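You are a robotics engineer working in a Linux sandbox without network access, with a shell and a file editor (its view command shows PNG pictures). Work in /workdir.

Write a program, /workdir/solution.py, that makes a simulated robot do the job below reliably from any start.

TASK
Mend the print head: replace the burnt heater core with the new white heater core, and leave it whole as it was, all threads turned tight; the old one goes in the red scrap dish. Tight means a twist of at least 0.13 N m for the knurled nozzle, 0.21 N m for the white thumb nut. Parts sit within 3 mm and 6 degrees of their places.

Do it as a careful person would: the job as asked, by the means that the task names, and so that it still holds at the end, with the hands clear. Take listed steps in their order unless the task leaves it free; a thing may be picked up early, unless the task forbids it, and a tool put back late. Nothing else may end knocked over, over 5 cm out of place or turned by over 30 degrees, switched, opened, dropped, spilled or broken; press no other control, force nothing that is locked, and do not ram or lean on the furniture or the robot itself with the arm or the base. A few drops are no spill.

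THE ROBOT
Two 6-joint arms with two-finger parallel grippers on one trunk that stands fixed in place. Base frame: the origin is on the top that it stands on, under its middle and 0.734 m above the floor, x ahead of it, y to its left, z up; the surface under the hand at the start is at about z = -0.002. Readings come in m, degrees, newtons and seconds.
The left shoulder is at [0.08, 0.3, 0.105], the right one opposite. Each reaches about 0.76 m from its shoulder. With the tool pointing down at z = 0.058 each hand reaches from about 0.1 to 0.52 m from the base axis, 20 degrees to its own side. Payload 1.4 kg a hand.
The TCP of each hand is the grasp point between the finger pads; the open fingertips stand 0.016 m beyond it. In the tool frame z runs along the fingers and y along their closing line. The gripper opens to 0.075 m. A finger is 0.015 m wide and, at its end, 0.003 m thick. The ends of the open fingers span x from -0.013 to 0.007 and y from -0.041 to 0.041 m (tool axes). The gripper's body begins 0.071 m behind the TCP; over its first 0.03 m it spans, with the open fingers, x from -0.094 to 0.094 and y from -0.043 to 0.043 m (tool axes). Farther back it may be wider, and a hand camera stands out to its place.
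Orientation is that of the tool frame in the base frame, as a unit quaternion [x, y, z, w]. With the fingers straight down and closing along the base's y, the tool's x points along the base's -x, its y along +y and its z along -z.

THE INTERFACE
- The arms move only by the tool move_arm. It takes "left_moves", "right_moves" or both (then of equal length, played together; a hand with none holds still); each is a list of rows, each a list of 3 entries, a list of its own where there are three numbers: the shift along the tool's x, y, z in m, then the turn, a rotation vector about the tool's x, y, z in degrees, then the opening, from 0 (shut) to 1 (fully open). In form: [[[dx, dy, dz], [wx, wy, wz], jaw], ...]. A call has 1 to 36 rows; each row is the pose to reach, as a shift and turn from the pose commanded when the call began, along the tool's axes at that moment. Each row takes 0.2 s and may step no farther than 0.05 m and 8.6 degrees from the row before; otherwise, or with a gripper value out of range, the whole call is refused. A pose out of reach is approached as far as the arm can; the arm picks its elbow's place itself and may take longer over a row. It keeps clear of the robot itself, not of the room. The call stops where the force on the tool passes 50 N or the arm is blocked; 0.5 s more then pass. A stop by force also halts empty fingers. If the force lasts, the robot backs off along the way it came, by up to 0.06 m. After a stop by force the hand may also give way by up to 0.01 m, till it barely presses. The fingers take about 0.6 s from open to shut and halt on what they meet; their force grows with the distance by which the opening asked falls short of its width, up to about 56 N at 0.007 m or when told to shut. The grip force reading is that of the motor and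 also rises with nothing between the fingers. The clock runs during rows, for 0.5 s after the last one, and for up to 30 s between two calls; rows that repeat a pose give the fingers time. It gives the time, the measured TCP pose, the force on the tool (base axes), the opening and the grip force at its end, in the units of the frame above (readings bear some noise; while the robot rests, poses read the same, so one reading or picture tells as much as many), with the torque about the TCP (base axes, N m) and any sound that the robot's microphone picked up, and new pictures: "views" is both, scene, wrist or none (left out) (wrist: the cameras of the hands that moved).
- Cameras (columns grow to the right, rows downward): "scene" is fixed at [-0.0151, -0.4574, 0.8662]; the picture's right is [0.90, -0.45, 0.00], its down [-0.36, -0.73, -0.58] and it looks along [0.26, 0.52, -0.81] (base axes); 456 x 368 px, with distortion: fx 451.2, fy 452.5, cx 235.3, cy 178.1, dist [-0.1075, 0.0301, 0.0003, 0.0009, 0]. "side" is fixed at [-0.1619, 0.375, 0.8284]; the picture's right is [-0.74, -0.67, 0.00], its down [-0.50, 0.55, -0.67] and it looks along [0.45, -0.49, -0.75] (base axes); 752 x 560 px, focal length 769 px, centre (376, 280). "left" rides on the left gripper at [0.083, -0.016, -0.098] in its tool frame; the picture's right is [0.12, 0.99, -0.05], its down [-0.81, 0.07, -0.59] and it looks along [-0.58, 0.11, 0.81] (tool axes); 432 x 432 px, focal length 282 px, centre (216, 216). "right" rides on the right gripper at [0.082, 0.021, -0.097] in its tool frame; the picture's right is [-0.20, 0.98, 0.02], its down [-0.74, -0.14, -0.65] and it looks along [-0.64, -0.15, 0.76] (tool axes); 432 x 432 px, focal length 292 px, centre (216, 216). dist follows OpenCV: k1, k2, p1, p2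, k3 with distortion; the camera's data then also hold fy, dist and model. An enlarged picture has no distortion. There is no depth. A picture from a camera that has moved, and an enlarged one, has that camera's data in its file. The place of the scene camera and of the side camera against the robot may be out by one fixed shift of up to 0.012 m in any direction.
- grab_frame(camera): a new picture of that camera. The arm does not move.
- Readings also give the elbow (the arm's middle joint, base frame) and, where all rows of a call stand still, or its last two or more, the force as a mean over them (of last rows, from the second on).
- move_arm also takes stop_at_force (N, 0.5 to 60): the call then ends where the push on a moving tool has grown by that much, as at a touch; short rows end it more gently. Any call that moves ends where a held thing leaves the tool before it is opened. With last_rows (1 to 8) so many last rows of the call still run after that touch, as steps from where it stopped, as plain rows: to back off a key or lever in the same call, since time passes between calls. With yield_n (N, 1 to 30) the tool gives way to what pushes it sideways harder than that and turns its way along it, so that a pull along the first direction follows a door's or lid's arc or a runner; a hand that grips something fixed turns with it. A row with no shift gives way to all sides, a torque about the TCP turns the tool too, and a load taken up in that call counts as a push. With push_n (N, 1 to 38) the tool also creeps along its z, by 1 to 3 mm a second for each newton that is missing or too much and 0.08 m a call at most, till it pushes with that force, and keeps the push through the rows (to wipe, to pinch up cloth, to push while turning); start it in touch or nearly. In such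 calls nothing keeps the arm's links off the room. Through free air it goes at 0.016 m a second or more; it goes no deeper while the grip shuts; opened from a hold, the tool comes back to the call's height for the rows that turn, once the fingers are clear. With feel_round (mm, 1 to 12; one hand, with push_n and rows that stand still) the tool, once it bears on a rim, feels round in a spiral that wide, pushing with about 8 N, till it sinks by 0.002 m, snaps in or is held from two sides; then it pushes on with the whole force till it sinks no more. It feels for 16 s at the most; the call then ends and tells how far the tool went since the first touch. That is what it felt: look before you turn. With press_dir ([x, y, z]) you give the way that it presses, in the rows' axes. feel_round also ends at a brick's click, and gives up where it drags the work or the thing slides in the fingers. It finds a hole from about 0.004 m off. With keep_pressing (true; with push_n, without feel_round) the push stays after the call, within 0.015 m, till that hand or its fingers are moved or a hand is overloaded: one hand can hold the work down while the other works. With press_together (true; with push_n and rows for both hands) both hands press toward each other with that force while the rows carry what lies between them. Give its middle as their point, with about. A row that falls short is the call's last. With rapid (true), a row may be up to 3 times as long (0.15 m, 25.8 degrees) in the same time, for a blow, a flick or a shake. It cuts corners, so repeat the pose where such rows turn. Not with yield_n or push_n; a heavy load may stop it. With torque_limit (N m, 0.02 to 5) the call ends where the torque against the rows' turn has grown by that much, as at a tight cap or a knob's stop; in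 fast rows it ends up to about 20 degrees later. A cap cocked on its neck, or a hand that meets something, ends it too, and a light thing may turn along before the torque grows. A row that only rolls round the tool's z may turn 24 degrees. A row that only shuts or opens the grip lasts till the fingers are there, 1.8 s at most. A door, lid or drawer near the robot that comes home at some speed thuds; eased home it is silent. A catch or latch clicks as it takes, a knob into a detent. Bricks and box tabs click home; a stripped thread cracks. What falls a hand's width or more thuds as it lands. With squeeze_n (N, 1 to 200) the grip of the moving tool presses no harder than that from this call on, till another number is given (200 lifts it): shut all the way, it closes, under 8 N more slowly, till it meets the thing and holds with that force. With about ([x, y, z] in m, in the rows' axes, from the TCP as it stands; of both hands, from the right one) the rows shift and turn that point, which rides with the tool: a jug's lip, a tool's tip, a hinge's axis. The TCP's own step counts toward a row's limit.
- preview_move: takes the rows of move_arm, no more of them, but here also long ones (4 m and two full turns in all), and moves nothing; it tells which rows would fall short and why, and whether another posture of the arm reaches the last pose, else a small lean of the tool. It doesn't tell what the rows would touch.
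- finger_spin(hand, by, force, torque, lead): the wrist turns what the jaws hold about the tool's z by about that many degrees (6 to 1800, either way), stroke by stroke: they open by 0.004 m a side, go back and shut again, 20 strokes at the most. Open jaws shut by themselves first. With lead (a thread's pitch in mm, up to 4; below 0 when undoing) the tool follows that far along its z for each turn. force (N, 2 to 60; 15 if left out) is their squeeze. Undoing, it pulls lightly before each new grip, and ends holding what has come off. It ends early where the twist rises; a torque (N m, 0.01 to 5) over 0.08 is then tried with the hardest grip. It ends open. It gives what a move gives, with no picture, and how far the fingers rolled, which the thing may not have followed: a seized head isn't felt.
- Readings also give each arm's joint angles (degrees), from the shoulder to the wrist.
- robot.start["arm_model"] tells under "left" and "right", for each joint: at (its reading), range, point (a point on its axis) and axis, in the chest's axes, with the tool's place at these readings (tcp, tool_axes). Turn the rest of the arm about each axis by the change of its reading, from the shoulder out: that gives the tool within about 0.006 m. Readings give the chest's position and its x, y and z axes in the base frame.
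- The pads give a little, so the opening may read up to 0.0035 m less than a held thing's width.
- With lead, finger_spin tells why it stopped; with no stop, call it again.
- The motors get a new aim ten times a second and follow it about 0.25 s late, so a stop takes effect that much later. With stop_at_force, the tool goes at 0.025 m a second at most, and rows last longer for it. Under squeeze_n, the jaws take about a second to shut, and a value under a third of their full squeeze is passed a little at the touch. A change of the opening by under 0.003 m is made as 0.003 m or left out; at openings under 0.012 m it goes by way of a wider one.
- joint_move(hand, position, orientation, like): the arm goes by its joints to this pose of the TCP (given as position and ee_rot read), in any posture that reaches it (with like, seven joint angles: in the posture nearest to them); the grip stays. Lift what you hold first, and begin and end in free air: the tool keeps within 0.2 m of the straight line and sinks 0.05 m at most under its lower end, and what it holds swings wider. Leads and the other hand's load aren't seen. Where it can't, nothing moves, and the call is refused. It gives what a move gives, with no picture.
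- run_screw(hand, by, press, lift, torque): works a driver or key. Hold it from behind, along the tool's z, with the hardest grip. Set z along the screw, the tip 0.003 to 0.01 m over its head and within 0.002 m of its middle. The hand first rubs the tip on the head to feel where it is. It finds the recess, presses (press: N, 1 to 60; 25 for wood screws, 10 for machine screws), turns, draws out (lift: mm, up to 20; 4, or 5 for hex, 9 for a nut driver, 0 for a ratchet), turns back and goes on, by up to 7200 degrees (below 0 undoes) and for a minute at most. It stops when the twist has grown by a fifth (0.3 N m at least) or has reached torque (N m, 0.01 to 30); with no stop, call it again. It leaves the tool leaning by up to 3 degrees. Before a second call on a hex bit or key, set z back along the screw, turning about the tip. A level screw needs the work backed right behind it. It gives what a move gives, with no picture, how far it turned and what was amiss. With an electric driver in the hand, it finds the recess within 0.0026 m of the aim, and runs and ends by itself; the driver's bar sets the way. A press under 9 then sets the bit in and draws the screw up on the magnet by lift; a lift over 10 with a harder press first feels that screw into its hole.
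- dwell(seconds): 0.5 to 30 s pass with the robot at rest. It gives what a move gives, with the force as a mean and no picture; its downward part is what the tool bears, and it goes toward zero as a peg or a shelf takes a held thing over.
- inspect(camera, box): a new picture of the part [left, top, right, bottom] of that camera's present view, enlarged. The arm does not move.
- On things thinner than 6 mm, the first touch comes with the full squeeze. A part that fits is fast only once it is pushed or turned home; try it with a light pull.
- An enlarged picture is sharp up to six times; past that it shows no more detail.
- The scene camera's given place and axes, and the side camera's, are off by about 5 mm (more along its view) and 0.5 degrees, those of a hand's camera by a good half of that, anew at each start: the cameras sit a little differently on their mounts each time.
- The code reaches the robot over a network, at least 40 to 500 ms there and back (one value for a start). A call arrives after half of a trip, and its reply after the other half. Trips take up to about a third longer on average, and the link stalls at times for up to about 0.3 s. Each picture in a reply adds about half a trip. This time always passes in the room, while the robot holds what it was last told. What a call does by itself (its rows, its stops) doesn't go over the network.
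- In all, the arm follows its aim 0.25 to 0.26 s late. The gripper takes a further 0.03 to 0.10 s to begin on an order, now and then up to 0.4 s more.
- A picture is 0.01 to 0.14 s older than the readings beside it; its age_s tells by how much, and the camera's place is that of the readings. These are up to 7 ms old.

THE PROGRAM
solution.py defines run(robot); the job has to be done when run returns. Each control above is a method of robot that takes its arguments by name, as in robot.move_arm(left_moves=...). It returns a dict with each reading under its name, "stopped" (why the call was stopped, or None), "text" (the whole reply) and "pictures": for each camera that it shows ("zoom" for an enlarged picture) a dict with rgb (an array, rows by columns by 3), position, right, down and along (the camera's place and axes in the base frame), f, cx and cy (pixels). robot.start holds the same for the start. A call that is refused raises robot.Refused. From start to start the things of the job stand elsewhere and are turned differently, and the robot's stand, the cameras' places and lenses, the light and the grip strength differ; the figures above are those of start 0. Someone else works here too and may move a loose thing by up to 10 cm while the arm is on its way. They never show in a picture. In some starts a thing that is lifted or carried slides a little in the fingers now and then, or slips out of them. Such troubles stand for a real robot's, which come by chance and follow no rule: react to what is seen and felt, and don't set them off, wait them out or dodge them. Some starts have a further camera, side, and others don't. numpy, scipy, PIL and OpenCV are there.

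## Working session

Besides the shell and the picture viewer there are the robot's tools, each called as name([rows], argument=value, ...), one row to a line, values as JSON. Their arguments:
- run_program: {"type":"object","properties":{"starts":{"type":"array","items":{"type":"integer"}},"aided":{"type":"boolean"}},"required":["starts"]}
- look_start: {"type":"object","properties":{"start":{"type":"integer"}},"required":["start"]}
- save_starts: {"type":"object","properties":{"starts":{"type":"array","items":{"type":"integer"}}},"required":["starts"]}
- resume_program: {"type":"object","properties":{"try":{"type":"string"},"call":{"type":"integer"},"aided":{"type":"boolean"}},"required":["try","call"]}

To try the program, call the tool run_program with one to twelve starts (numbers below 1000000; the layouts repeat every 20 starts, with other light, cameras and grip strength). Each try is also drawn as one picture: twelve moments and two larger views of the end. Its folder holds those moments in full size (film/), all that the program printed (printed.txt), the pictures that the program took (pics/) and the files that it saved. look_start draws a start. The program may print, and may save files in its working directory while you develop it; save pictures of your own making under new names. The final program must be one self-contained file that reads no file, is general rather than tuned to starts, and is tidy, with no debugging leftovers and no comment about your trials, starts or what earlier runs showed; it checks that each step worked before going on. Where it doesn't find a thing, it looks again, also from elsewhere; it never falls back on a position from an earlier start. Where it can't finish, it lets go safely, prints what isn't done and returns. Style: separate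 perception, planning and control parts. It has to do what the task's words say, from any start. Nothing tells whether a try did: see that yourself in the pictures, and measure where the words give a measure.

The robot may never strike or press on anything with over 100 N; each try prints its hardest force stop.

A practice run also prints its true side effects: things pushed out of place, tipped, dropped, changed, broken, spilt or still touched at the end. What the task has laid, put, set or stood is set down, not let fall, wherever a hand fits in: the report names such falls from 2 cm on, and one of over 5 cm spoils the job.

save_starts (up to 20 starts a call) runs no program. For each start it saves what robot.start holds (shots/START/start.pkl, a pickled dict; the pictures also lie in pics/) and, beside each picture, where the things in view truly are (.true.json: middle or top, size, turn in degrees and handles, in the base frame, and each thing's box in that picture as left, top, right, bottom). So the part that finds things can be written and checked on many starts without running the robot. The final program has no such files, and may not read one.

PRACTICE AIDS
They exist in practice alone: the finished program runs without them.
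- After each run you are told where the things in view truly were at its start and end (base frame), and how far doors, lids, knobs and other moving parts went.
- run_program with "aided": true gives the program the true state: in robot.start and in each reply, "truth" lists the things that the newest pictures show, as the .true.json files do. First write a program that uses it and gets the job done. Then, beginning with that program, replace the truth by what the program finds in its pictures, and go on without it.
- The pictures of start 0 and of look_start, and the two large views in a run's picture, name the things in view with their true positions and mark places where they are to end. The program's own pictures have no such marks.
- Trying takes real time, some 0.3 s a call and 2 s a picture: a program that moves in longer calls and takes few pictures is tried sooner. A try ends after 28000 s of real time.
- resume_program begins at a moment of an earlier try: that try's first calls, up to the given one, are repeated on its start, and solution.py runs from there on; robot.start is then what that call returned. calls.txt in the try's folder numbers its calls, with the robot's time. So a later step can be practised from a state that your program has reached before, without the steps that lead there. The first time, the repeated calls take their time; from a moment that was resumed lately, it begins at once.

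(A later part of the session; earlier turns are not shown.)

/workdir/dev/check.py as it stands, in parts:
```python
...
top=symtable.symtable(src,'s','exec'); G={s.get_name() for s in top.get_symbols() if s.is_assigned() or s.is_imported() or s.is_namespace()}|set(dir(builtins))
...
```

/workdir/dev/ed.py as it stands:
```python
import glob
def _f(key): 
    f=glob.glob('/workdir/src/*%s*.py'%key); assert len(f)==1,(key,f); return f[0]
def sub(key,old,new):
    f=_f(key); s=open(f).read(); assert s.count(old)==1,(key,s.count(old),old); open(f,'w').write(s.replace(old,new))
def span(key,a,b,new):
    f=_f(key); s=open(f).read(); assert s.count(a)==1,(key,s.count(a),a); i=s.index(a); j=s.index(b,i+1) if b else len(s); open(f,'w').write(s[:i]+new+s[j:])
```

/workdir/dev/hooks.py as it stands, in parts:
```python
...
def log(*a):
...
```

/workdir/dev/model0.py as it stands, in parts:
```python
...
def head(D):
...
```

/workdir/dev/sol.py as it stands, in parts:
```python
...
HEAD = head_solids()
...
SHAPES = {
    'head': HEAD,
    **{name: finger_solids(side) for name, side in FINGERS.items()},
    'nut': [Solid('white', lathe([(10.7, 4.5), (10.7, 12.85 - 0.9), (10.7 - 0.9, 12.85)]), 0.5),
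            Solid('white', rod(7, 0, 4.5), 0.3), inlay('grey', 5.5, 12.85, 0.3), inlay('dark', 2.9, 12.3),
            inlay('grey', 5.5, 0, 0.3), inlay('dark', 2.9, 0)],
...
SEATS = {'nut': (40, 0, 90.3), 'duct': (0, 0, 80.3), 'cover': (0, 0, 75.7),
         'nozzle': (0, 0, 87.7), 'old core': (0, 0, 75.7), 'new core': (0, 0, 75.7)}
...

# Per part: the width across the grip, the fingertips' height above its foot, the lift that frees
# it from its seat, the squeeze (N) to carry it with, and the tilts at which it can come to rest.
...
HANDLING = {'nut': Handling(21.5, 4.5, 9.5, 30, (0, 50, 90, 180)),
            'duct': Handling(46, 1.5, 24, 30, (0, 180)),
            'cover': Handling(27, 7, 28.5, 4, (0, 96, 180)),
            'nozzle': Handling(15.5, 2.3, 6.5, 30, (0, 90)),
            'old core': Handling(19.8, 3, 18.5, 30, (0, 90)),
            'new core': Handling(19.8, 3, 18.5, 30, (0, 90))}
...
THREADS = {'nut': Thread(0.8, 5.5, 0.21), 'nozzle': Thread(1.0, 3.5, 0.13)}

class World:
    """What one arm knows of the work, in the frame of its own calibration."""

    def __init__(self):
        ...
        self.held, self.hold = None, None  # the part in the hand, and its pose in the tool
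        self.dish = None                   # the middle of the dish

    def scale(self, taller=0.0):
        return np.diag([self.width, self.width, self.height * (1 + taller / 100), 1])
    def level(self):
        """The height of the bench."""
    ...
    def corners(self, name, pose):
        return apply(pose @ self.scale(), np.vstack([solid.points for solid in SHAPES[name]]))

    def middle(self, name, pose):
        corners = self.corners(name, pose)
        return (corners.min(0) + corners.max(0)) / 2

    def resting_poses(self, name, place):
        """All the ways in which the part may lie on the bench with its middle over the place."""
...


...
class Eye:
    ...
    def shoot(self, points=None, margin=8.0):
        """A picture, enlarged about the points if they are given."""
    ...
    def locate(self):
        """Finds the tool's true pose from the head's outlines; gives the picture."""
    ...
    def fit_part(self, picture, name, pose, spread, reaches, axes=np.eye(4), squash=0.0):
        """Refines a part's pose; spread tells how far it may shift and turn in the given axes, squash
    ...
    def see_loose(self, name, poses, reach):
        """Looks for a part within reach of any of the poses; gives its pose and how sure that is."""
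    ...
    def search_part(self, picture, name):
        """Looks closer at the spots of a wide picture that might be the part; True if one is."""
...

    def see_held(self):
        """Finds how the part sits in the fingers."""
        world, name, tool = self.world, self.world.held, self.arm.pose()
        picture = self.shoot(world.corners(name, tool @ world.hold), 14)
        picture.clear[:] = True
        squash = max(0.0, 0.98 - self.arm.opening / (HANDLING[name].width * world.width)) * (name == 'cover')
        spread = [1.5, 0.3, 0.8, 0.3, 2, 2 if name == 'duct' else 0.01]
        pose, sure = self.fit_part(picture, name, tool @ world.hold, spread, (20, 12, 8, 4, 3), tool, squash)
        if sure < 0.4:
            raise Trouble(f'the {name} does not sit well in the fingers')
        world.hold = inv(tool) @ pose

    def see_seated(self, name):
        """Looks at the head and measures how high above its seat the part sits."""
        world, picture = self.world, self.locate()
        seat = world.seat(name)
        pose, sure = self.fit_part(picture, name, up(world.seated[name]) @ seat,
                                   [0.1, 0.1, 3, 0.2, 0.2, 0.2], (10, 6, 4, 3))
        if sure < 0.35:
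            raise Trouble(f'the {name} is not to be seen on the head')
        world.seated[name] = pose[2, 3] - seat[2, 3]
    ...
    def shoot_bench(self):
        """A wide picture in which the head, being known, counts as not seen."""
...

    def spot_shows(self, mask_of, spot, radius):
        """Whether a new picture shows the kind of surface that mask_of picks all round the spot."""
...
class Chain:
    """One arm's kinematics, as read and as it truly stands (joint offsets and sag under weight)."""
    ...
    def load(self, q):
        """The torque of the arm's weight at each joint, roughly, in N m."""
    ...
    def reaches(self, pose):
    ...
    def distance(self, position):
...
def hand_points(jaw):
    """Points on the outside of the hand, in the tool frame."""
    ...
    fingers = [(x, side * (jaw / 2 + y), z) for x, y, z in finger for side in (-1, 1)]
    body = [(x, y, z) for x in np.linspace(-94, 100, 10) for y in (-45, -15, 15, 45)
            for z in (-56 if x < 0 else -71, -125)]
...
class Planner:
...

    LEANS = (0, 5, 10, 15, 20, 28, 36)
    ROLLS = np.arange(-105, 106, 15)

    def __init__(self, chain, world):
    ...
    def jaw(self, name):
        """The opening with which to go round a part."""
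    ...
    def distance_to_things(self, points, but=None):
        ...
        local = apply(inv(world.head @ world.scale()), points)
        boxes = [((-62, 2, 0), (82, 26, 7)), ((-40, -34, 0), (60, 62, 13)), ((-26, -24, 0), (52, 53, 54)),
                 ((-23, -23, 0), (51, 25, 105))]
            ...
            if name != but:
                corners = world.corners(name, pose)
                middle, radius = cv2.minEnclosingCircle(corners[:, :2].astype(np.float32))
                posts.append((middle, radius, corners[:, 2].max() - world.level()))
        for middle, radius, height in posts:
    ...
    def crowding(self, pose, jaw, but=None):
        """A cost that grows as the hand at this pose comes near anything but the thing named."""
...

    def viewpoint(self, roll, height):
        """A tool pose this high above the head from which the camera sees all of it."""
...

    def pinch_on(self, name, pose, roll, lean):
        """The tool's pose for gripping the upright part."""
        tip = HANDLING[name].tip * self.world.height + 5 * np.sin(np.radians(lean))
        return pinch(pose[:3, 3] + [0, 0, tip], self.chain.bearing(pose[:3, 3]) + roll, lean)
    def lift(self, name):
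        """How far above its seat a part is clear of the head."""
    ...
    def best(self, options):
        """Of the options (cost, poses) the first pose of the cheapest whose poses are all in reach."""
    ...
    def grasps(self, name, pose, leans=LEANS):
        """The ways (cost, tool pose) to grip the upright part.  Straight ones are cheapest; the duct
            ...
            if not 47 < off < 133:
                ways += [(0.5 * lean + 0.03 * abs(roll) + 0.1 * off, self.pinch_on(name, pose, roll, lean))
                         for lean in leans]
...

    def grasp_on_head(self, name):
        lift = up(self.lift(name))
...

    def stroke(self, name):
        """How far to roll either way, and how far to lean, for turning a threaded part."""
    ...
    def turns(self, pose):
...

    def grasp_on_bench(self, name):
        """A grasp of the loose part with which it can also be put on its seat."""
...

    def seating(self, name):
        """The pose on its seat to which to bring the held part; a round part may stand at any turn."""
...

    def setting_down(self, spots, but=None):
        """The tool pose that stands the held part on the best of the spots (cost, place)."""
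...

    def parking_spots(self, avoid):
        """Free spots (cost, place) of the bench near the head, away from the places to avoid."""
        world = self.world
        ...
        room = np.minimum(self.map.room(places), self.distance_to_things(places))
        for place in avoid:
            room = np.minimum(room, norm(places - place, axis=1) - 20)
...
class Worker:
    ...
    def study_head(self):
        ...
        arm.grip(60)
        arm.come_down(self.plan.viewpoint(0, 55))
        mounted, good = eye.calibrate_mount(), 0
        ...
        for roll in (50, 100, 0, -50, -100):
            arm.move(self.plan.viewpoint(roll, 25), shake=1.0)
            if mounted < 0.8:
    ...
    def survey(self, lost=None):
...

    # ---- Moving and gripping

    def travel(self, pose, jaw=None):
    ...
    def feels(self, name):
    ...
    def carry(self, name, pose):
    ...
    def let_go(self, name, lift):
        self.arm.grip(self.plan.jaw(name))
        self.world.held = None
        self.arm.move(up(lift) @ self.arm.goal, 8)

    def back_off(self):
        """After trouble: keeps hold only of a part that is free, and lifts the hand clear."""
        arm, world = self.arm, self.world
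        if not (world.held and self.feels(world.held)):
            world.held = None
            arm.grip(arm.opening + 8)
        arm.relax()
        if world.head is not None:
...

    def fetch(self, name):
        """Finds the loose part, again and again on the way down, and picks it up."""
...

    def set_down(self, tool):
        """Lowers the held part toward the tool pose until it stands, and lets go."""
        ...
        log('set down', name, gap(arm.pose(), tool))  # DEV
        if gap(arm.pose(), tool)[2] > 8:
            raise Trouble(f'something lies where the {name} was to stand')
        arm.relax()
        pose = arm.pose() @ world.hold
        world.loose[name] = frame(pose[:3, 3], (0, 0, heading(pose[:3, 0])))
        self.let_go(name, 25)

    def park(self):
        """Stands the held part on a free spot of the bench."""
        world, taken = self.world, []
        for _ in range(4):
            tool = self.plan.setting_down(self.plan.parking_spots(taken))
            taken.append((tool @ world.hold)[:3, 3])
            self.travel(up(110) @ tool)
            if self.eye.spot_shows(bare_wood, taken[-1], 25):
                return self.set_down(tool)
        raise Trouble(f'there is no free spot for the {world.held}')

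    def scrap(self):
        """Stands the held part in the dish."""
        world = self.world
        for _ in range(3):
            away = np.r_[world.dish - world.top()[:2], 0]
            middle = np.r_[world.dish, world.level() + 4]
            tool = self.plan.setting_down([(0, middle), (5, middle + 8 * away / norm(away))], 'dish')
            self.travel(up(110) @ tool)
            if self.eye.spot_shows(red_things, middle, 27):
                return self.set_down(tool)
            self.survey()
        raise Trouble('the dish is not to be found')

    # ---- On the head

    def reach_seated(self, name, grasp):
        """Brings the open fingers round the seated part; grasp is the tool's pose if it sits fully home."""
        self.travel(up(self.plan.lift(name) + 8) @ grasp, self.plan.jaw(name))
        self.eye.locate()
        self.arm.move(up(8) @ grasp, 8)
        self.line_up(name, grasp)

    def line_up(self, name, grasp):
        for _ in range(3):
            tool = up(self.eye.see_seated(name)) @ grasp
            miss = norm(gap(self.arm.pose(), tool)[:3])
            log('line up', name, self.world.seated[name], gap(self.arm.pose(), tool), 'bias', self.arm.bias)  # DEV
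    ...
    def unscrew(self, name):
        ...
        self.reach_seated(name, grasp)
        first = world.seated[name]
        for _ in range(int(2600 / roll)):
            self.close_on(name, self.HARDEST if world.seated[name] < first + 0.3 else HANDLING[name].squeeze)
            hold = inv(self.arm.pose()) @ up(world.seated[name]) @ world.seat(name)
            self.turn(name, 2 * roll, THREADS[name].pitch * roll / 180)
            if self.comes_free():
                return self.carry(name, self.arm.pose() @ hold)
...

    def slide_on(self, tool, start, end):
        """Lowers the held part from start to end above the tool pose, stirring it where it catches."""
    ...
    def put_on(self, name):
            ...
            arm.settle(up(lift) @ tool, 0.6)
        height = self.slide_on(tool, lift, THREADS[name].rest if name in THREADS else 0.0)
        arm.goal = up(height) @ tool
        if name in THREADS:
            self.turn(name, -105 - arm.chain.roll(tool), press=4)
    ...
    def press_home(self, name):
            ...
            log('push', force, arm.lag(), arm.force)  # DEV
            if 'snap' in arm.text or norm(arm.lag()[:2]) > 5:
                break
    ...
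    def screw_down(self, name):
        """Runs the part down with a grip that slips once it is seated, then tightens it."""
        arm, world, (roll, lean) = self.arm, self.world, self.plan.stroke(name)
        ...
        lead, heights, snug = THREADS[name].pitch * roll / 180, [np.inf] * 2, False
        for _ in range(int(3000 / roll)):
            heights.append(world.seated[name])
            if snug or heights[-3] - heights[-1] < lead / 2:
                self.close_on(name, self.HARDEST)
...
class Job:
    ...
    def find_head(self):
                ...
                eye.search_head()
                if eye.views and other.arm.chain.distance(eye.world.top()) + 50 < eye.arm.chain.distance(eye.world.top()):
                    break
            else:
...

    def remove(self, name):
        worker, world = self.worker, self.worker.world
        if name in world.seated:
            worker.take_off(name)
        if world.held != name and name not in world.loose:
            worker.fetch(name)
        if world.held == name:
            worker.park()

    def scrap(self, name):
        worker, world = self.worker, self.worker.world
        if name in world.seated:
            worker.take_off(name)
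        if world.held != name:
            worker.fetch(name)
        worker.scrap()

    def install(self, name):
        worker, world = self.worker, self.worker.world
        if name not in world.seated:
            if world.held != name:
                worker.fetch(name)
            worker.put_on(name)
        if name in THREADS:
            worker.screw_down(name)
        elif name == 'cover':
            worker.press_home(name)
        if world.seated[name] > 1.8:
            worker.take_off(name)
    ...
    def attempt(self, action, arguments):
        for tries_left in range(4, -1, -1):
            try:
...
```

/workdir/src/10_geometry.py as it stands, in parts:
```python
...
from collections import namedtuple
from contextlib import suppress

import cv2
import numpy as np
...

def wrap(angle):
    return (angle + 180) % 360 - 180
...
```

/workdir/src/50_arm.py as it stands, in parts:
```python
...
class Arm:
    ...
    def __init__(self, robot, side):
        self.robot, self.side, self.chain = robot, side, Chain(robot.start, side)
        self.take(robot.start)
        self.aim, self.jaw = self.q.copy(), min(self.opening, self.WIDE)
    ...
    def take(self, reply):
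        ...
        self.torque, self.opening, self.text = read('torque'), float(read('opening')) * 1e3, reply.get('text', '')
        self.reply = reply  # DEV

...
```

```bash
cd /workdir/dev && cat > /tmp/e.py <<'E'
from ed import *
sub('25_world','''    def resting_poses(self''','''    def lose(self, name, pose):
        """Notes that the part, last seen at this pose, may now be elsewhere."""
        self.loose.pop(name, None)
        self.lost[name] = self.middle(name, pose)

    def resting_poses(self''')

# ---- eye
span('38_eye','    def see_held(self):','    def see_seated','''    def see_held(self):
        """Finds how the part sits in the fingers; it may have slid or swung in them."""
        world, name, tool = self.world, self.world.held, self.arm.pose()
        picture = self.shoot(world.corners(name, tool @ world.hold), 14)
        picture.clear[:] = True
        squash = max(0.0, 0.98 - self.arm.opening / (HANDLING[name].width * world.width)) * (name == 'cover')
        spread = np.array([1.5, 0.3, 0.8, 0.3, 2, 2 if name == 'duct' else 0.01])
        pose, sure = self.fit_part(picture, name, tool @ world.hold, spread, (20, 12, 8, 4, 3), tool, squash)
        if sure < 0.6:
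            fits = [self.fit_part(picture, name, tool @ nudge(world.hold, [0, 0, sunk, 0, swung, 0]),
                                  spread * [2, 1, 4, 1, 4, 1], (30, 20, 12, 8, 4, 3), tool, squash)
                    for sunk in (0, 4) for swung in (-20, 0, 20)]
            pose, sure = max([(pose, sure + 0.1), *fits], key=lambda found: found[1])
        if sure < 0.5:
            raise Trouble(f'the {name} does not sit well in the fingers')
        world.hold = inv(tool) @ pose

''')
span('38_eye','    def spot_shows',None,'''    def share_round(self, mask_of, spot, radius):
        """How much of what a new picture shows round the spot is of the kind that mask_of picks."""
        picture, grid = self.shoot(), square_grid(spot, radius, 2)
        seen = (picture.from_above(picture.clear, grid, spot[2]) > 0.9) & (norm(grid - spot[:2], axis=2) < radius)
        share = (picture.from_above(mask_of(picture), grid, spot[2])[seen].sum() + 10) / (seen.sum() + 10)
        log('spot', seen.mean(), share)  # DEV
        return share


''')

# ---- plan
span('45_plan','    body = [(x, y, z) for x in np.linspace','    wrist =','''    body = [(x, y, z) for x in np.linspace(-94, 100, 11) for y in np.linspace(-45, 45, 6)
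            for z in (-56 if x < 0 else -71, -125)]
''')
span('45_plan','        boxes = [((-62, 2, 0)','        posts =','''        bodies = [solid.points for solid in HEAD] + [corners(name) + SEATS[name] for name in world.seated]
        distances = [norm(local - np.clip(local, body.min(0), body.max(0)), axis=-1) for body in bodies]
''')
sub('45_plan','''                corners = world.corners(name, pose)
                middle, radius = cv2.minEnclosingCircle(corners[:, :2].astype(np.float32))
                posts.append((middle, radius, corners[:, 2].max() - world.level()))''','''                part = world.corners(name, pose)
                middle, radius = cv2.minEnclosingCircle(part[:, :2].astype(np.float32))
                posts.append((middle, radius, part[:, 2].max() - world.level()))''')
sub('25_world','''        return apply(pose @ self.scale(), np.vstack([solid.points for solid in SHAPES[name]]))''','''        return apply(pose @ self.scale(), corners(name))''')
sub('25_world','''        corners = self.corners(name, pose)
        return (corners.min(0) + corners.max(0)) / 2''','''        part = self.corners(name, pose)
        return (part.min(0) + part.max(0)) / 2''')
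sub('25_world','''# Per part: the width''','''def corners(name):
    return np.vstack([solid.points for solid in SHAPES[name]])


# Per part: the width''')
E
python3 /tmp/e.py 2>&1 || (cp /tmp/e.py ./_e.py && python3 _e.py); grep -n "corners" ../src/*.py | grep -v "world.corners\|self.corners" | head -20
```

```text
Traceback (most recent call last):
  File "/tmp/e.py", line 1, in <module>
    from ed import *
ModuleNotFoundError: No module named 'ed'
../src/25_world.py:1:def corners(name):
../src/25_world.py:48:    def corners(self, name, pose):
../src/25_world.py:49:        return apply(pose @ self.scale(), corners(name))
../src/30_tracker.py:84:        corners = picture.project(apply(pose, solid.points))
../src/30_tracker.py:85:        near = np.flatnonzero(((pixels >= corners.min(0)) & (pixels <= corners.max(0))).all(1))
../src/30_tracker.py:104:        corners = picture.project(points)
../src/30_tracker.py:105:        i = cv2.convexHull(corners.astype(np.float32), returnPoints=False)[:, 0]
../src/30_tracker.py:107:        sides = corners[j] - corners[i]
../src/30_tracker.py:114:        pixel = corners[i] + t[:, None] * sides[e]
../src/35_spotting.py:8:    corners = np.vstack([picture.project(apply(poses[body], solid.points)) for solid in SHAPES[body]])
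../src/35_spotting.py:9:    pixels = corners.min(0) + square_grid((0.5, 0.5), 0.625, 0.05).reshape(-1, 2) * np.ptp(corners, axis=0)
../src/45_plan.py:58:        bodies = [solid.points for solid in HEAD] + [corners(name) + SEATS[name] for name in world.seated]
```

```bash
cd /workdir && cat > dev/t14.py <<'E'
# seated heights per step
import sys,glob,pickle,re,numpy as np
for d in sorted(sum([glob.glob('/workdir/runs/%s_*'%r) for r in sys.argv[1:]],[])):
    try: P=pickle.load(open(d+'/log.pkl','rb'))
    except Exception as e: continue
    print(d.split('/')[-1])
    for n in ('cover','duct','old core','new core','nozzle','nut'):
        h=[p['state']['seated'].get(n) for p in P]; o=[]
        for a in h:
            s='|' if a is None else '%.1f'%a
            if not o or a!=last: o.append(s)
            last=a
        if n in('cover','duct','new core','old core'): print('  ',n,' '.join(o[1:]),end=';')
        else: print('\n  ',n,' '.join(o[1:]),end='')
    print()
E
python3 dev/t14.py 027 | cut -c1-220
```

```text
027_start0
   cover ;   duct -0.1 |;   old core ;   new core ;
   nozzle 
   nut 0.4 0.5 0.9 1.4 1.8 2.4 2.8 3.2 3.7 4.2 4.6 |
027_start10
   cover -0.0 | 1.1 1.2 0.5;   duct -0.0 | 0.2 0.3;   old core 0.3 |;   new core 0.1 0.4;
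   nozzle 0.7 0.7 1.1 1.7 2.3 | 2.8 2.0 2.3 2.3 1.8 1.8 1.3 0.7 0.4 0.5 0.2
   nut 1.0 1.0 1.5 1.9 2.4 2.8 3.2 3.6 |
027_start2
   cover -0.0 | 0.4 0.5 0.2;   duct -0.0 | 0.3 0.1;   old core -0.1 |;   new core -0.1 0.1;
   nozzle -0.1 -0.2 0.4 1.0 1.6 | 3.6 2.2 2.2 2.3 1.6 1.1 0.5 0.0 0.0
   nut 1.6 1.7 2.2 2.7 3.2 3.6 4.1 4.6 5.1 | 5.4 5.6 4.7 4.6 4.1 3.6 3.2 2.7 2.2 1.7 1.2 0.8 0.3 -0.2 -0.7 -0.6
027_start3
   cover -0.1 | 0.7 0.7 0.0;   duct 0.1 | -0.2 -0.3;   old core -0.2 |;   new core 0.1 0.2;
   nozzle -0.0 -0.1 0.4 1.0 1.3 | 2.7 2.0 1.9 1.9 1.4 0.9 0.4 -0.0 0.0 0.0 -0.1
   nut -0.2 -0.2 0.2 0.6 1.1 1.5 2.0 2.4 2.8 3.3 | 4.4 3.4 2.1 2.0 1.5 1.2 0.7 0.4 -0.2 -0.6 -0.9 -1.3 -1.2 -1.3 -1.3 -1.3 -1.2 -1.3 -1.2 -1.2
027_start4
   cover -0.0 | 0.6 0.8 0.4;   duct -0.1 | -0.4 -0.5;   old core 0.2 |;   new core 0.1 0.2;
   nozzle 0.9 0.9 1.4 2.0 2.6 | 2.8 2.8 2.5 2.5 2.0 1.4 1.4 0.8 0.3 0.1 0.1 0.0
   nut 0.6 0.5 0.9 1.4 1.8 2.3 2.7 3.2 3.7 4.1 4.5 | 6.1 4.2 4.6 4.5 4.1 3.6 3.1 2.7 2.3 1.8 1.5 0.9 0.4 -0.0 -0.5 -0.5
027_start5
   cover -0.0 | 0.3 0.8 0.3;   duct -0.1 | -0.2 -0.4;   old core -0.0 |;   new core 0.6 0.0;
   nozzle 0.8 0.8 1.3 1.8 2.4 2.9 | 3.3 2.6 2.5 2.3 1.7 1.3 0.7 0.3 0.1
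   nut 0.8 0.8 1.1 1.5 2.0 2.5 2.9 3.3 | 5.9 3.2 3.2 3.3 2.8 2.4 2.0 1.5 1.2 0.8 0.3 -0.4
027_start6
   cover -0.1 | 0.1 0.3 0.0;   duct 0.0 |;   old core 0.1 |;   new core -0.7 -0.5;
   nozzle 0.4 0.2 0.9 1.3 1.9 | 2.6 2.1 1.9 1.9 1.4 0.9 0.4 0.2 0.2 0.2
   nut -0.3 -0.4 0.0 0.5 0.9 1.3 1.7 2.1 2.6 3.0 3.5 3.9 4.4 |
027_start7
   cover -0.1 | 0.3 0.6 0.4;   duct -0.0 | 0.3 0.0;   old core -0.1 |;   new core -0.1 -0.6;
   nozzle 1.3 1.2 1.8 2.4 2.8 | 2.9 3.0 2.4 2.4 1.9 1.4 1.0 0.8 0.3 -0.0 0.0
   nut -0.2 -0.2 0.2 0.6 1.0 1.4 1.9 2.3 2.7 3.1 3.5 | 3.9 4.2 3.1 3.0 2.6 2.6 2.2 2.2 1.8 1.3 0.9 1.0 0.6 0.1 -0.3 -0.7 -1.0 -1.0 -1.1 -1.0 -1.0 -0.9 -1.0 -0.9
027_start8
   cover -0.1 | 0.3 0.4 0.1;   duct -0.1 | -0.5 -0.6;   old core -0.1 |;   new core -0.0 0.0;
   nozzle 1.3 1.4 2.1 2.7 3.2 | 3.8 3.1 3.1 3.1 2.6 2.4 1.7 0.9 0.5 0.4 0.5 0.3
   nut 1.5 1.8 2.3 2.9 3.3 3.8 4.1 4.7 5.1 | 7.1 5.4 4.5 4.5 4.1 3.6 3.2 2.6 2.2 1.7 1.1 0.8 0.3 -0.3 -1.4 -2.0
027_start9
   cover -0.0 | -0.2 -0.0 -0.1;   duct -0.0 | -0.8 -0.7;   old core 0.0 |;   new core -0.2 0.3;
   nozzle 1.3 1.6 1.9 2.4 | 2.6 2.8 2.6 2.4 1.8 1.2 0.6 0.1 0.0 0.0 -0.2
   nut -0.4 -0.5 0.1 0.5 0.9 0.9 1.4 1.4 1.9 1.9 2.4 2.8 3.4 3.8 | 5.0 3.9 3.7 3.6 3.0 2.5 2.0 1.5 1.1 1.1 0.6 0.2 -0.4 -1.1 -1.1
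```

```bash
cd /workdir && cat > dev/t15.py <<'E'
import sys,pickle,numpy as np
for r in sys.argv[1:]:
    P=pickle.load(open('/workdir/runs/%s/log.pkl'%r,'rb'))
    o=[]
    for i,p in enumerate(P[:-1]):
        T=p['state']['truth'] or []
        t=[x for x in T if 'thumb' in x['name'] or x['name'].endswith('ph nut')]
        if t and 'see_seated' in p['name'] and 'nut' in P[i+1]['state']['seated']: o.append((i,round(t[0]['centre'][2]*1e3,1),round(P[i+1]['state']['seated']['nut'],1)))
    print(r,[(a,b,float(c)) for a,b,c in o[:2]+o[-6:]])
print([x['name'] for x in T])
E
python3 dev/t15.py 027_start8 027_start3 027_start2; ls runs/027_start8
```

```text
027_start8 [(28, 100.0, 1.5), (29, 100.0, 1.8), (132, 100.0, 1.1), (133, 100.0, 0.8), (134, 99.0, 0.3), (135, 99.0, -0.3), (136, 98.0, -1.4), (137, 98.0, -2.0)]
027_start3 [(28, 88.0, -0.2), (29, 88.0, -0.2), (148, 88.0, -1.3), (150, 88.0, -1.3), (151, 88.0, -1.2), (153, 88.0, -1.3), (154, 88.0, -1.2), (155, 88.0, -1.2)]
027_start2 [(35, 96.0, 1.6), (36, 96.0, 1.7), (139, 97.0, 1.2), (140, 96.0, 0.8), (141, 96.0, 0.3), (142, 95.0, -0.2), (143, 95.0, -0.7), (144, 95.0, -0.6)]
['white heater core', 'black fan duct', 'silicone cover', 'white thumb nut', 'burnt heater core', 'red scrap dish', 'red scrap dish', 'print head leaflet', 'yellow thumb nut', 'blue heat sink', 'fan bracket', 'control board leaflet', 'blue heat sink', 'yellow thumb nut', 'blue heat sink', 'heat sink strip']
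calls.txt
ck_0.pkl
ck_1.pkl
ck_10.pkl
ck_11.pkl
ck_12.pkl
ck_2.pkl
ck_3.pkl
ck_4.pkl
ck_5.pkl
ck_6.pkl
ck_7.pkl
ck_8.pkl
ck_9.pkl
film
film.png
log.pkl
log.txt
moves.pkl
pics
printed.txt
solution.py
```

```bash
cd /workdir/dev && cat > _e.py <<'E'
from ed import *
sub('25_world','def corners(name):','def points_of(name):')
sub('25_world','self.scale(), corners(name))','self.scale(), points_of(name))')
sub('45_plan','[corners(name) + SEATS','[points_of(name) + SEATS')

sub('10_geometry','''def wrap(angle):''','''def lean_of(hold):
    """How far the fingers lean (see pinch) when a part with this pose in the tool is upright."""
    return np.degrees(np.arctan2(-hold[0, 2], -hold[2, 2]))


def wrap(angle):''')
sub('10_geometry','from contextlib import suppress\n','from contextlib import suppress\nfrom functools import lru_cache\n')

# ---- plan
span('45_plan','    def viewpoint(self','    def pinch_on','''    def viewpoint(self, place, roll, height):
        """A tool pose, this much higher than the head, from which the camera sees all round the place."""
        bearing, short = self.chain.bearing(place), max(0.0, 0.4 * (self.chain.distance(place) - 340))
        return pinch([*place[:2], self.world.top()[2]] + apply(spin(bearing), (-short, 0, height)), bearing + roll)

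''')
sub('45_plan','''    LEANS = (0, 5, 10, 15, 20, 28, 36)
''','''    LEANS = (0, 5, 10, 15, 20, 28, 36)
    BACKWARD_LEANS = (-10, -20, -30)
''')
sub('45_plan','ways += [(0.5 * lean + 0.03','ways += [(0.5 * abs(lean) + 0.03')
sub('45_plan','+ 5 * np.sin(np.radians(lean))','+ 5 * abs(np.sin(np.radians(lean)))')
sub('45_plan','''    def grasp_on_head(self, name):''','''    def righting_grasps(self, name, pose):
        """The ways (cost, tool pose) to grip a round part that has fallen over, across its axis.  The
        cheapest are those with which it can be set down most nearly upright."""
        world, ways = self.world, []
        waist = apply(pose @ world.scale(), SHAPES[name][0].points.mean(0))
        yaws = heading(pose[:3, 2]) + np.array([0, 180]) if tilt(pose) < 170 else self.chain.bearing(waist) + self.ROLLS
        for yaw in yaws:
            for lean in (*self.LEANS, *self.BACKWARD_LEANS):
                tool = pinch(waist, yaw, lean) @ up(4)
                tool = up(max(0.0, world.level() + 1.2 - apply(tool, hand_points(0))[:, 2].min())) @ tool
                left = tilt(self.stance(name, inv(tool) @ pose, waist))
                if left < tilt(pose) - 45:
                    ways.append((0.2 * abs(lean) + max(left - 20, 0), tool))
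        return ways

    @lru_cache
    def grasp_on_head(self, name):''')
sub('45_plan','''    def stroke(self, name):''','''    @lru_cache
    def stroke(self, name):''')
span('45_plan','    def grasp_on_bench(self','    def seating(self','''    def suits_seat(self, name, hold):
        """Whether the part, with this pose in the tool, can be put on its seat."""
        least = self.stroke(name)[1] if name in THREADS else 180 - tilt(self.grasp_on_head(name))
        return least - 3 < lean_of(hold) < 40 and (
            name != 'duct' or self.chain.reaches(up(self.lift(name) - 3) @ self.world.seat(name) @ inv(hold)))

    def grasp_on_bench(self, name):
        """A grasp of the loose part, if there is room one with which it can also be put on its seat."""
        pose = self.world.loose[name]
        if tilt(pose) > 10 and name == 'duct':
            raise Trouble('the duct lies on its back')
        ways = (self.righting_grasps(name, pose) if tilt(pose) > 10
                else self.grasps(name, pose, self.LEANS + self.BACKWARD_LEANS))
        return self.best([(cost + self.crowding(tool, self.jaw(name), name)
                           + 40 * (not self.suits_seat(name, inv(tool) @ pose)), [tool, up(20) @ tool])
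                          for cost, tool in ways])

''')
span('45_plan','    def setting_down(self','    def parking_spots','''    def stance(self, name, hold, place):
        """The pose, as upright as the bench lets the hand make it, in which a held part touches down."""
        pose = frame(turn=hold[1, :3] * (lean_of(hold) - np.clip(lean_of(hold), -32, 42)))
        return frame(place - [0, 0, self.world.corners(name, pose)[:, 2].min()]) @ pose

    def setting_down(self, spots, but=None):
        """The tool pose that stands the held part on the best of the spots (cost, place)."""
        name, hold = self.world.held, self.world.hold
        return self.best([(cost + 0.05 * abs(roll) + self.crowding(tool, self.jaw(name), but), [tool, up(30) @ tool])
                          for cost, place in spots
                          for roll, tool in zip(self.ROLLS, self.turns(self.stance(name, hold, place)))])

''')
sub('45_plan','''    def parking_spots(self, avoid):
        """Free spots (cost, place) of the bench near the head, away from the places to avoid."""''','''    def parking_spots(self):
        """Free spots (cost, place) of the bench near the head."""''')
sub('45_plan','for place in avoid:','for place in world.taken:')
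sub('25_world','''        self.dish = None                   # the middle of the dish
''','''        self.dish = None                   # the middle of the dish
        self.taken = []                    # spots of the bench that proved not to be free
''')

# ---- eye
sub('38_eye','''    def see_seated(self, name):
        """Looks at the head and measures how high above its seat the part sits."""
        world, picture = self.world, self.locate()
        seat = world.seat(name)
        pose, sure = self.fit_part(picture, name, up(world.seated[name]) @ seat,
                                   [0.1, 0.1, 3, 0.2, 0.2, 0.2], (10, 6, 4, 3))
        if sure < 0.35:
''','''    def see_seated(self, name, least=0.35):
        """Looks at the head and measures how high above its seat the part sits."""
        world, picture = self.world, self.locate()
        seat = world.seat(name)
        pose, sure = self.fit_part(picture, name, up(world.seated.get(name, rest_of(name))) @ seat,
                                   [0.1, 0.1, 3, 0.2, 0.2, 0.2], (10, 6, 4, 3))
        if sure < least:
''')
sub('25_world','''

class World:''','''

def rest_of(name):
    return THREADS[name].rest if name in THREADS else 0.0


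def points_of(name):
    return np.vstack([solid.points for solid in SHAPES[name]])


class World:''')
sub('25_world','''def points_of(name):
    return np.vstack([solid.points for solid in SHAPES[name]])


# Per part''','# Per part')

# ---- arm
sub('50_arm','''        self.robot, self.side, self.chain = robot, side, Chain(robot.start, side)
''','''        self.robot, self.side, self.chain, self.snapped = robot, side, Chain(robot.start, side), False
''')
sub('50_arm','''        self.reply = reply  # DEV''','''        self.snapped = 'snap' in self.text or (self.snapped and 'pop' not in self.text)
        self.reply = reply  # DEV''')

# ---- worker
sub('60_worker','self.plan.viewpoint(0, 55)','self.plan.viewpoint(self.world.top(), 0, 55)')
sub('60_worker','self.plan.viewpoint(roll, 25)','self.plan.viewpoint(self.world.top(), roll, 25)')
sub('60_worker','''    # ---- Moving and gripping
''','''    def recover(self, name):
        """Finds the part if it is missing: round where it was, on its seat, or anywhere on the bench."""
        eye, world = self.eye, self.world
        for roll in (0, 90, -90, None):
            if name in (world.held, *world.seated, *world.loose):
                return
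            if roll is None:
                return self.survey(name)
            self.travel(self.plan.viewpoint(world.lost[name], roll, 38), 0)
            if norm(world.lost[name][:2] - world.seat(name)[:2, 3]) < 40:
                with suppress(Trouble):
                    eye.see_seated(name, 0.6)
            if name not in world.seated:
                eye.search_part(eye.shoot_bench(), name)

    # ---- Moving and gripping
''')
sub('60_worker','''        if not (world.held and self.feels(world.held)):
            world.held = None
            arm.grip(arm.opening + 8)
''','''        arm.grip(arm.jaw)
        if world.held and not self.feels(world.held):
            world.lose(world.held, arm.pose() @ world.hold)
            world.held = None
        if not world.held:
            arm.grip(arm.opening + 8)
''')
span('60_worker','    def fetch(self, name):','    def set_down','''    def pick_up(self, name):
        """Finds the loose part, again and again on the way down, and takes it."""
        arm, eye, world = self.arm, self.eye, self.world
        tool = self.plan.grasp_on_bench(name)
        grasp = inv(world.loose[name]) @ tool
        self.travel(up(50) @ tool, self.plan.jaw(name))
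        for reach, height, least in ((45, 25, 0.55), (12, 0, 0.4), (5, 0, 0.3), (5, 0, 0.3)):
            expected = world.loose[name]
            seen, sure = eye.see_loose(name, [expected], reach)
            log('fetch', sure, seen[:3, 3], 'level', world.level(), 'miss', gap(seen @ grasp, arm.pose()))  # DEV
            if sure < least or norm(gap(seen, expected) * [1, 1, 1, 0, 0, 1]) > 20:
                world.lose(name, expected if sure < least else seen)
                raise Trouble(f'the {name} is not where it was')
            world.loose[name] = seen
            if norm(gap(seen @ grasp, arm.pose())[:3]) < 1.2:
                break
            arm.settle(up(height) @ seen @ grasp, 1 + height)
        self.close_on(name, HANDLING[name].squeeze)
        self.carry(name, world.loose[name])
        arm.move(up(25) @ arm.goal, 6)
        eye.see_held()

    def fetch(self, name):
        """Takes the part from the bench, and sets it down and takes it anew until it is held as its seat needs."""
        for _ in range(4):
            if self.world.held:
                self.park()
                self.recover(name)
            self.pick_up(name)
            if self.plan.suits_seat(name, self.world.hold):
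                return
        raise Trouble(f'the {name} cannot be gripped as its seat needs')

''')
sub('60_worker','''        world.loose[name] = frame(pose[:3, 3], (0, 0, heading(pose[:3, 0])))
        self.let_go(name, 25)
''','''        world.loose[name] = frame(pose[:3, 3], (0, 0, heading(pose[:3, 0])))
        if tilt(pose) > 15:
            world.lose(name, pose)
        self.let_go(name, 25)
''')
span('60_worker','    def park(self):','    # ---- On the head','''    def park(self):
        """Stands the held part on a free spot of the bench."""
        world = self.world
        for least in (0.85, 0.85, 0.7, 0.0):
            tool = self.plan.setting_down(self.plan.parking_spots())
            spot = (tool @ world.hold)[:3, 3]
            self.travel(up(110) @ tool)
            if self.eye.share_round(bare_wood, spot, 25) >= least:
                return self.set_down(tool)
            world.taken.append(spot)

    def over_dish(self, tool, spot, heights, least):
        """Whether the dish shows all round the spot from each of these heights above the tool pose."""
        for height in heights:
            self.arm.move(up(height) @ tool)
            if self.eye.share_round(red_things, spot, 27) < least:
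                return False
        return True

    def scrap(self):
        """Stands the held part in the dish, and sees that it is there."""
        world, name = self.world, self.world.held
        for _ in range(3):
            away = np.r_[world.dish - world.top()[:2], 0]
            middle = np.r_[world.dish, world.level() + 4]
            tool = self.plan.setting_down([(0, middle), (5, middle + 8 * away / norm(away))], 'dish')
            self.travel(up(110) @ tool)
            if self.over_dish(tool, middle, (110, 35), 0.85):
                self.set_down(tool)
                if self.over_dish(tool, middle, (110,), 0.55):
                    return
            self.survey()
            if not world.held:
                break
        raise Trouble(f'the {name} is not in the dish')

''')
sub('60_worker','self.slide_on(tool, lift, THREADS[name].rest if name in THREADS else 0.0)','self.slide_on(tool, lift, rest_of(name))')
sub('60_worker',"if 'snap' in arm.text or norm","if arm.snapped or norm")
sub('60_worker','''        arm.grip(self.plan.jaw(name))
        self.eye.see_seated(name)

    def tighten''','''        arm.grip(self.plan.jaw(name))
        if self.eye.see_seated(name) > 0.4 and not arm.snapped:
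            raise Trouble(f'the {name} does not snap in')

    def tighten''')
sub('60_worker','''        for _ in range(int(3000 / roll)):
            heights.append(world.seated[name])
''','''        first = world.seated[name]
        for turned in range(0, 6000, 2 * roll):
            heights.append(world.seated[name])
            if turned > 1400 and heights[-1] > max(first - 0.7, 1.8):
                return
''')
sub('60_worker','''        """Runs the part down with a grip that slips once it is seated, then tightens it."""''','''        """Runs the part down with a grip that slips once it is seated, then tightens it; leaves it
        where it is if the thread does not take."""''')

# ---- job
span('70_job','    def remove(self, name):','        if name in THREADS:','''    def remove(self, name):
        worker, world = self.worker, self.worker.world
        worker.recover(name)
        if name in world.seated:
            worker.take_off(name)
        elif not world.held:
            worker.pick_up(name)
        worker.park()

    def scrap(self, name):
        worker, world = self.worker, self.worker.world
        worker.recover(name)
        if name in world.seated:
            worker.take_off(name)
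        elif not world.held:
            worker.pick_up(name)
        worker.scrap()

    def install(self, name):
        worker, world = self.worker, self.worker.world
        worker.recover(name)
        if name not in world.seated:
            worker.fetch(name)
            worker.put_on(name)
''')
span('70_job','    def remove(self, name):','    def install(self','''    def remove(self, name):
        self.worker.take(name)
        self.worker.park()

    def scrap(self, name):
        self.worker.take(name)
        self.worker.scrap()

''')
sub('60_worker','''    def slide_on(self''','''    def take(self, name):
        """Gets the part into the hand from wherever it is."""
        self.recover(name)
        if name in self.world.seated:
            self.take_off(name)
        elif not self.world.held:
            self.pick_up(name)

    def slide_on(self''')
sub('70_job','range(4, -1, -1)','range(6, -1, -1)')
sub('70_job','''                if eye.views and other.arm.chain.distance(eye.world.top()) + 50 < eye.arm.chain.distance(eye.world.top()):
                    break''','''                if eye.views and eye.arm.chain.distance(eye.world.top()) > (
                        other.arm.chain.distance(eye.world.top()) + 50):
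                    break''')
E
python3 _e.py && cd .. && python3 dev/build.py dev/full.py && python3 dev/check.py
```

```text
undefined self in top
long lines [] lines 1803
```

```bash
cd /workdir/dev && cat > _e.py <<'E'
from ed import *
span('60_worker','    def scrap(self):','    # ---- On the head','''    def scrap(self):
        """Stands the held part in the dish, and sees that it is there."""
        world, name = self.world, self.world.held
        away = np.r_[world.dish - world.top()[:2], 0]
        middle = np.r_[world.dish, world.level() + 4]
        tool = self.plan.setting_down([(0, middle), (5, middle + 8 * away / norm(away))], 'dish')
        self.travel(up(110) @ tool)
        if self.over_dish(tool, middle, (110, 35), 0.8):
            self.set_down(tool)
            if self.over_dish(tool, middle, (110,), 0.55):
                return
        self.survey()
        if world.held or norm(world.dish - middle[:2]) > 20:
            raise Trouble('the dish is not where it was')

''')
sub('60_worker','''        if gap(arm.pose(), tool)[2] > 8:
''','''        if gap(arm.pose(), tool)[2] > 8:
            world.taken.append((tool @ world.hold)[:3, 3])
''')
sub('60_worker','max(first - 0.7, 1.8)','max(first - 0.7, HOME)')
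sub('70_job','world.seated[name] > 1.8','world.seated[name] > HOME')
sub('25_world','''

def rest_of''','''
HOME = 1.3  # a part that sits no higher than this above its seat is home


def rest_of''')
E
python3 _e.py && cd .. && python3 dev/build.py dev/full.py && python3 dev/check.py; grep -h "\] spot" runs/027_*/log.txt | awk '{print $4,$5}' | tr '\n' ';'
```

```text
undefined self in top
long lines [] lines 1804
0.72 0.57;0.72 0.56;0.72 0.97;0.26 0.68;0.26 0.34;0.24 0.73;0.26 0.65;0.26 0.55;0.25 0.68;0.26 0.73;0.26 0.44;0.23 0.69;0.26 0.56;0.25 0.36;0.24 0.78;0.26 0.77;0.25 0.46;0.22 0.80;0.27 0.52;0.25 0.52;0.23 0.74;0.26 0.66;0.26 0.36;0.22 0.82;0.27 0.75;0.26 0.46;0.23 0.77;0.28 0.66;0.28 0.63;0.24 0.73;0.27 0.67;0.26 0.31;0.25 0.76;0.72 1.00;0.24 1.00;0.72 1.00;0.72 1.00;0.71 1.00;0.72 1.00;0.68 1.00;0.72 1.00;0.72 1.00;0.71 1.00;0.72 1.00;0.57 1.00;0.72 1.00;0.72 1.00;0.71 1.00;0.72 1.00;0.00 nan;0.72 1.00;0.72 1.00;0.71 1.00;0.72 1.00;0.39 1.00;0.72 1.00;0.72 1.00;0.71 1.00;0.72 1.00;0.25 1.00;0.72 1.00;0.72 1.00;0.71 1.00;0.72 1.00;0.45 1.00;0.72 1.00;0.72 1.00;0.71 1.00;0.72 1.00;0.54 1.00;0.72 1.00;0.72 1.00;0.71 1.00;0.72 1.00;0.00 0.97;0.72 1.00;0.72 1.00;0.71 1.00;
```

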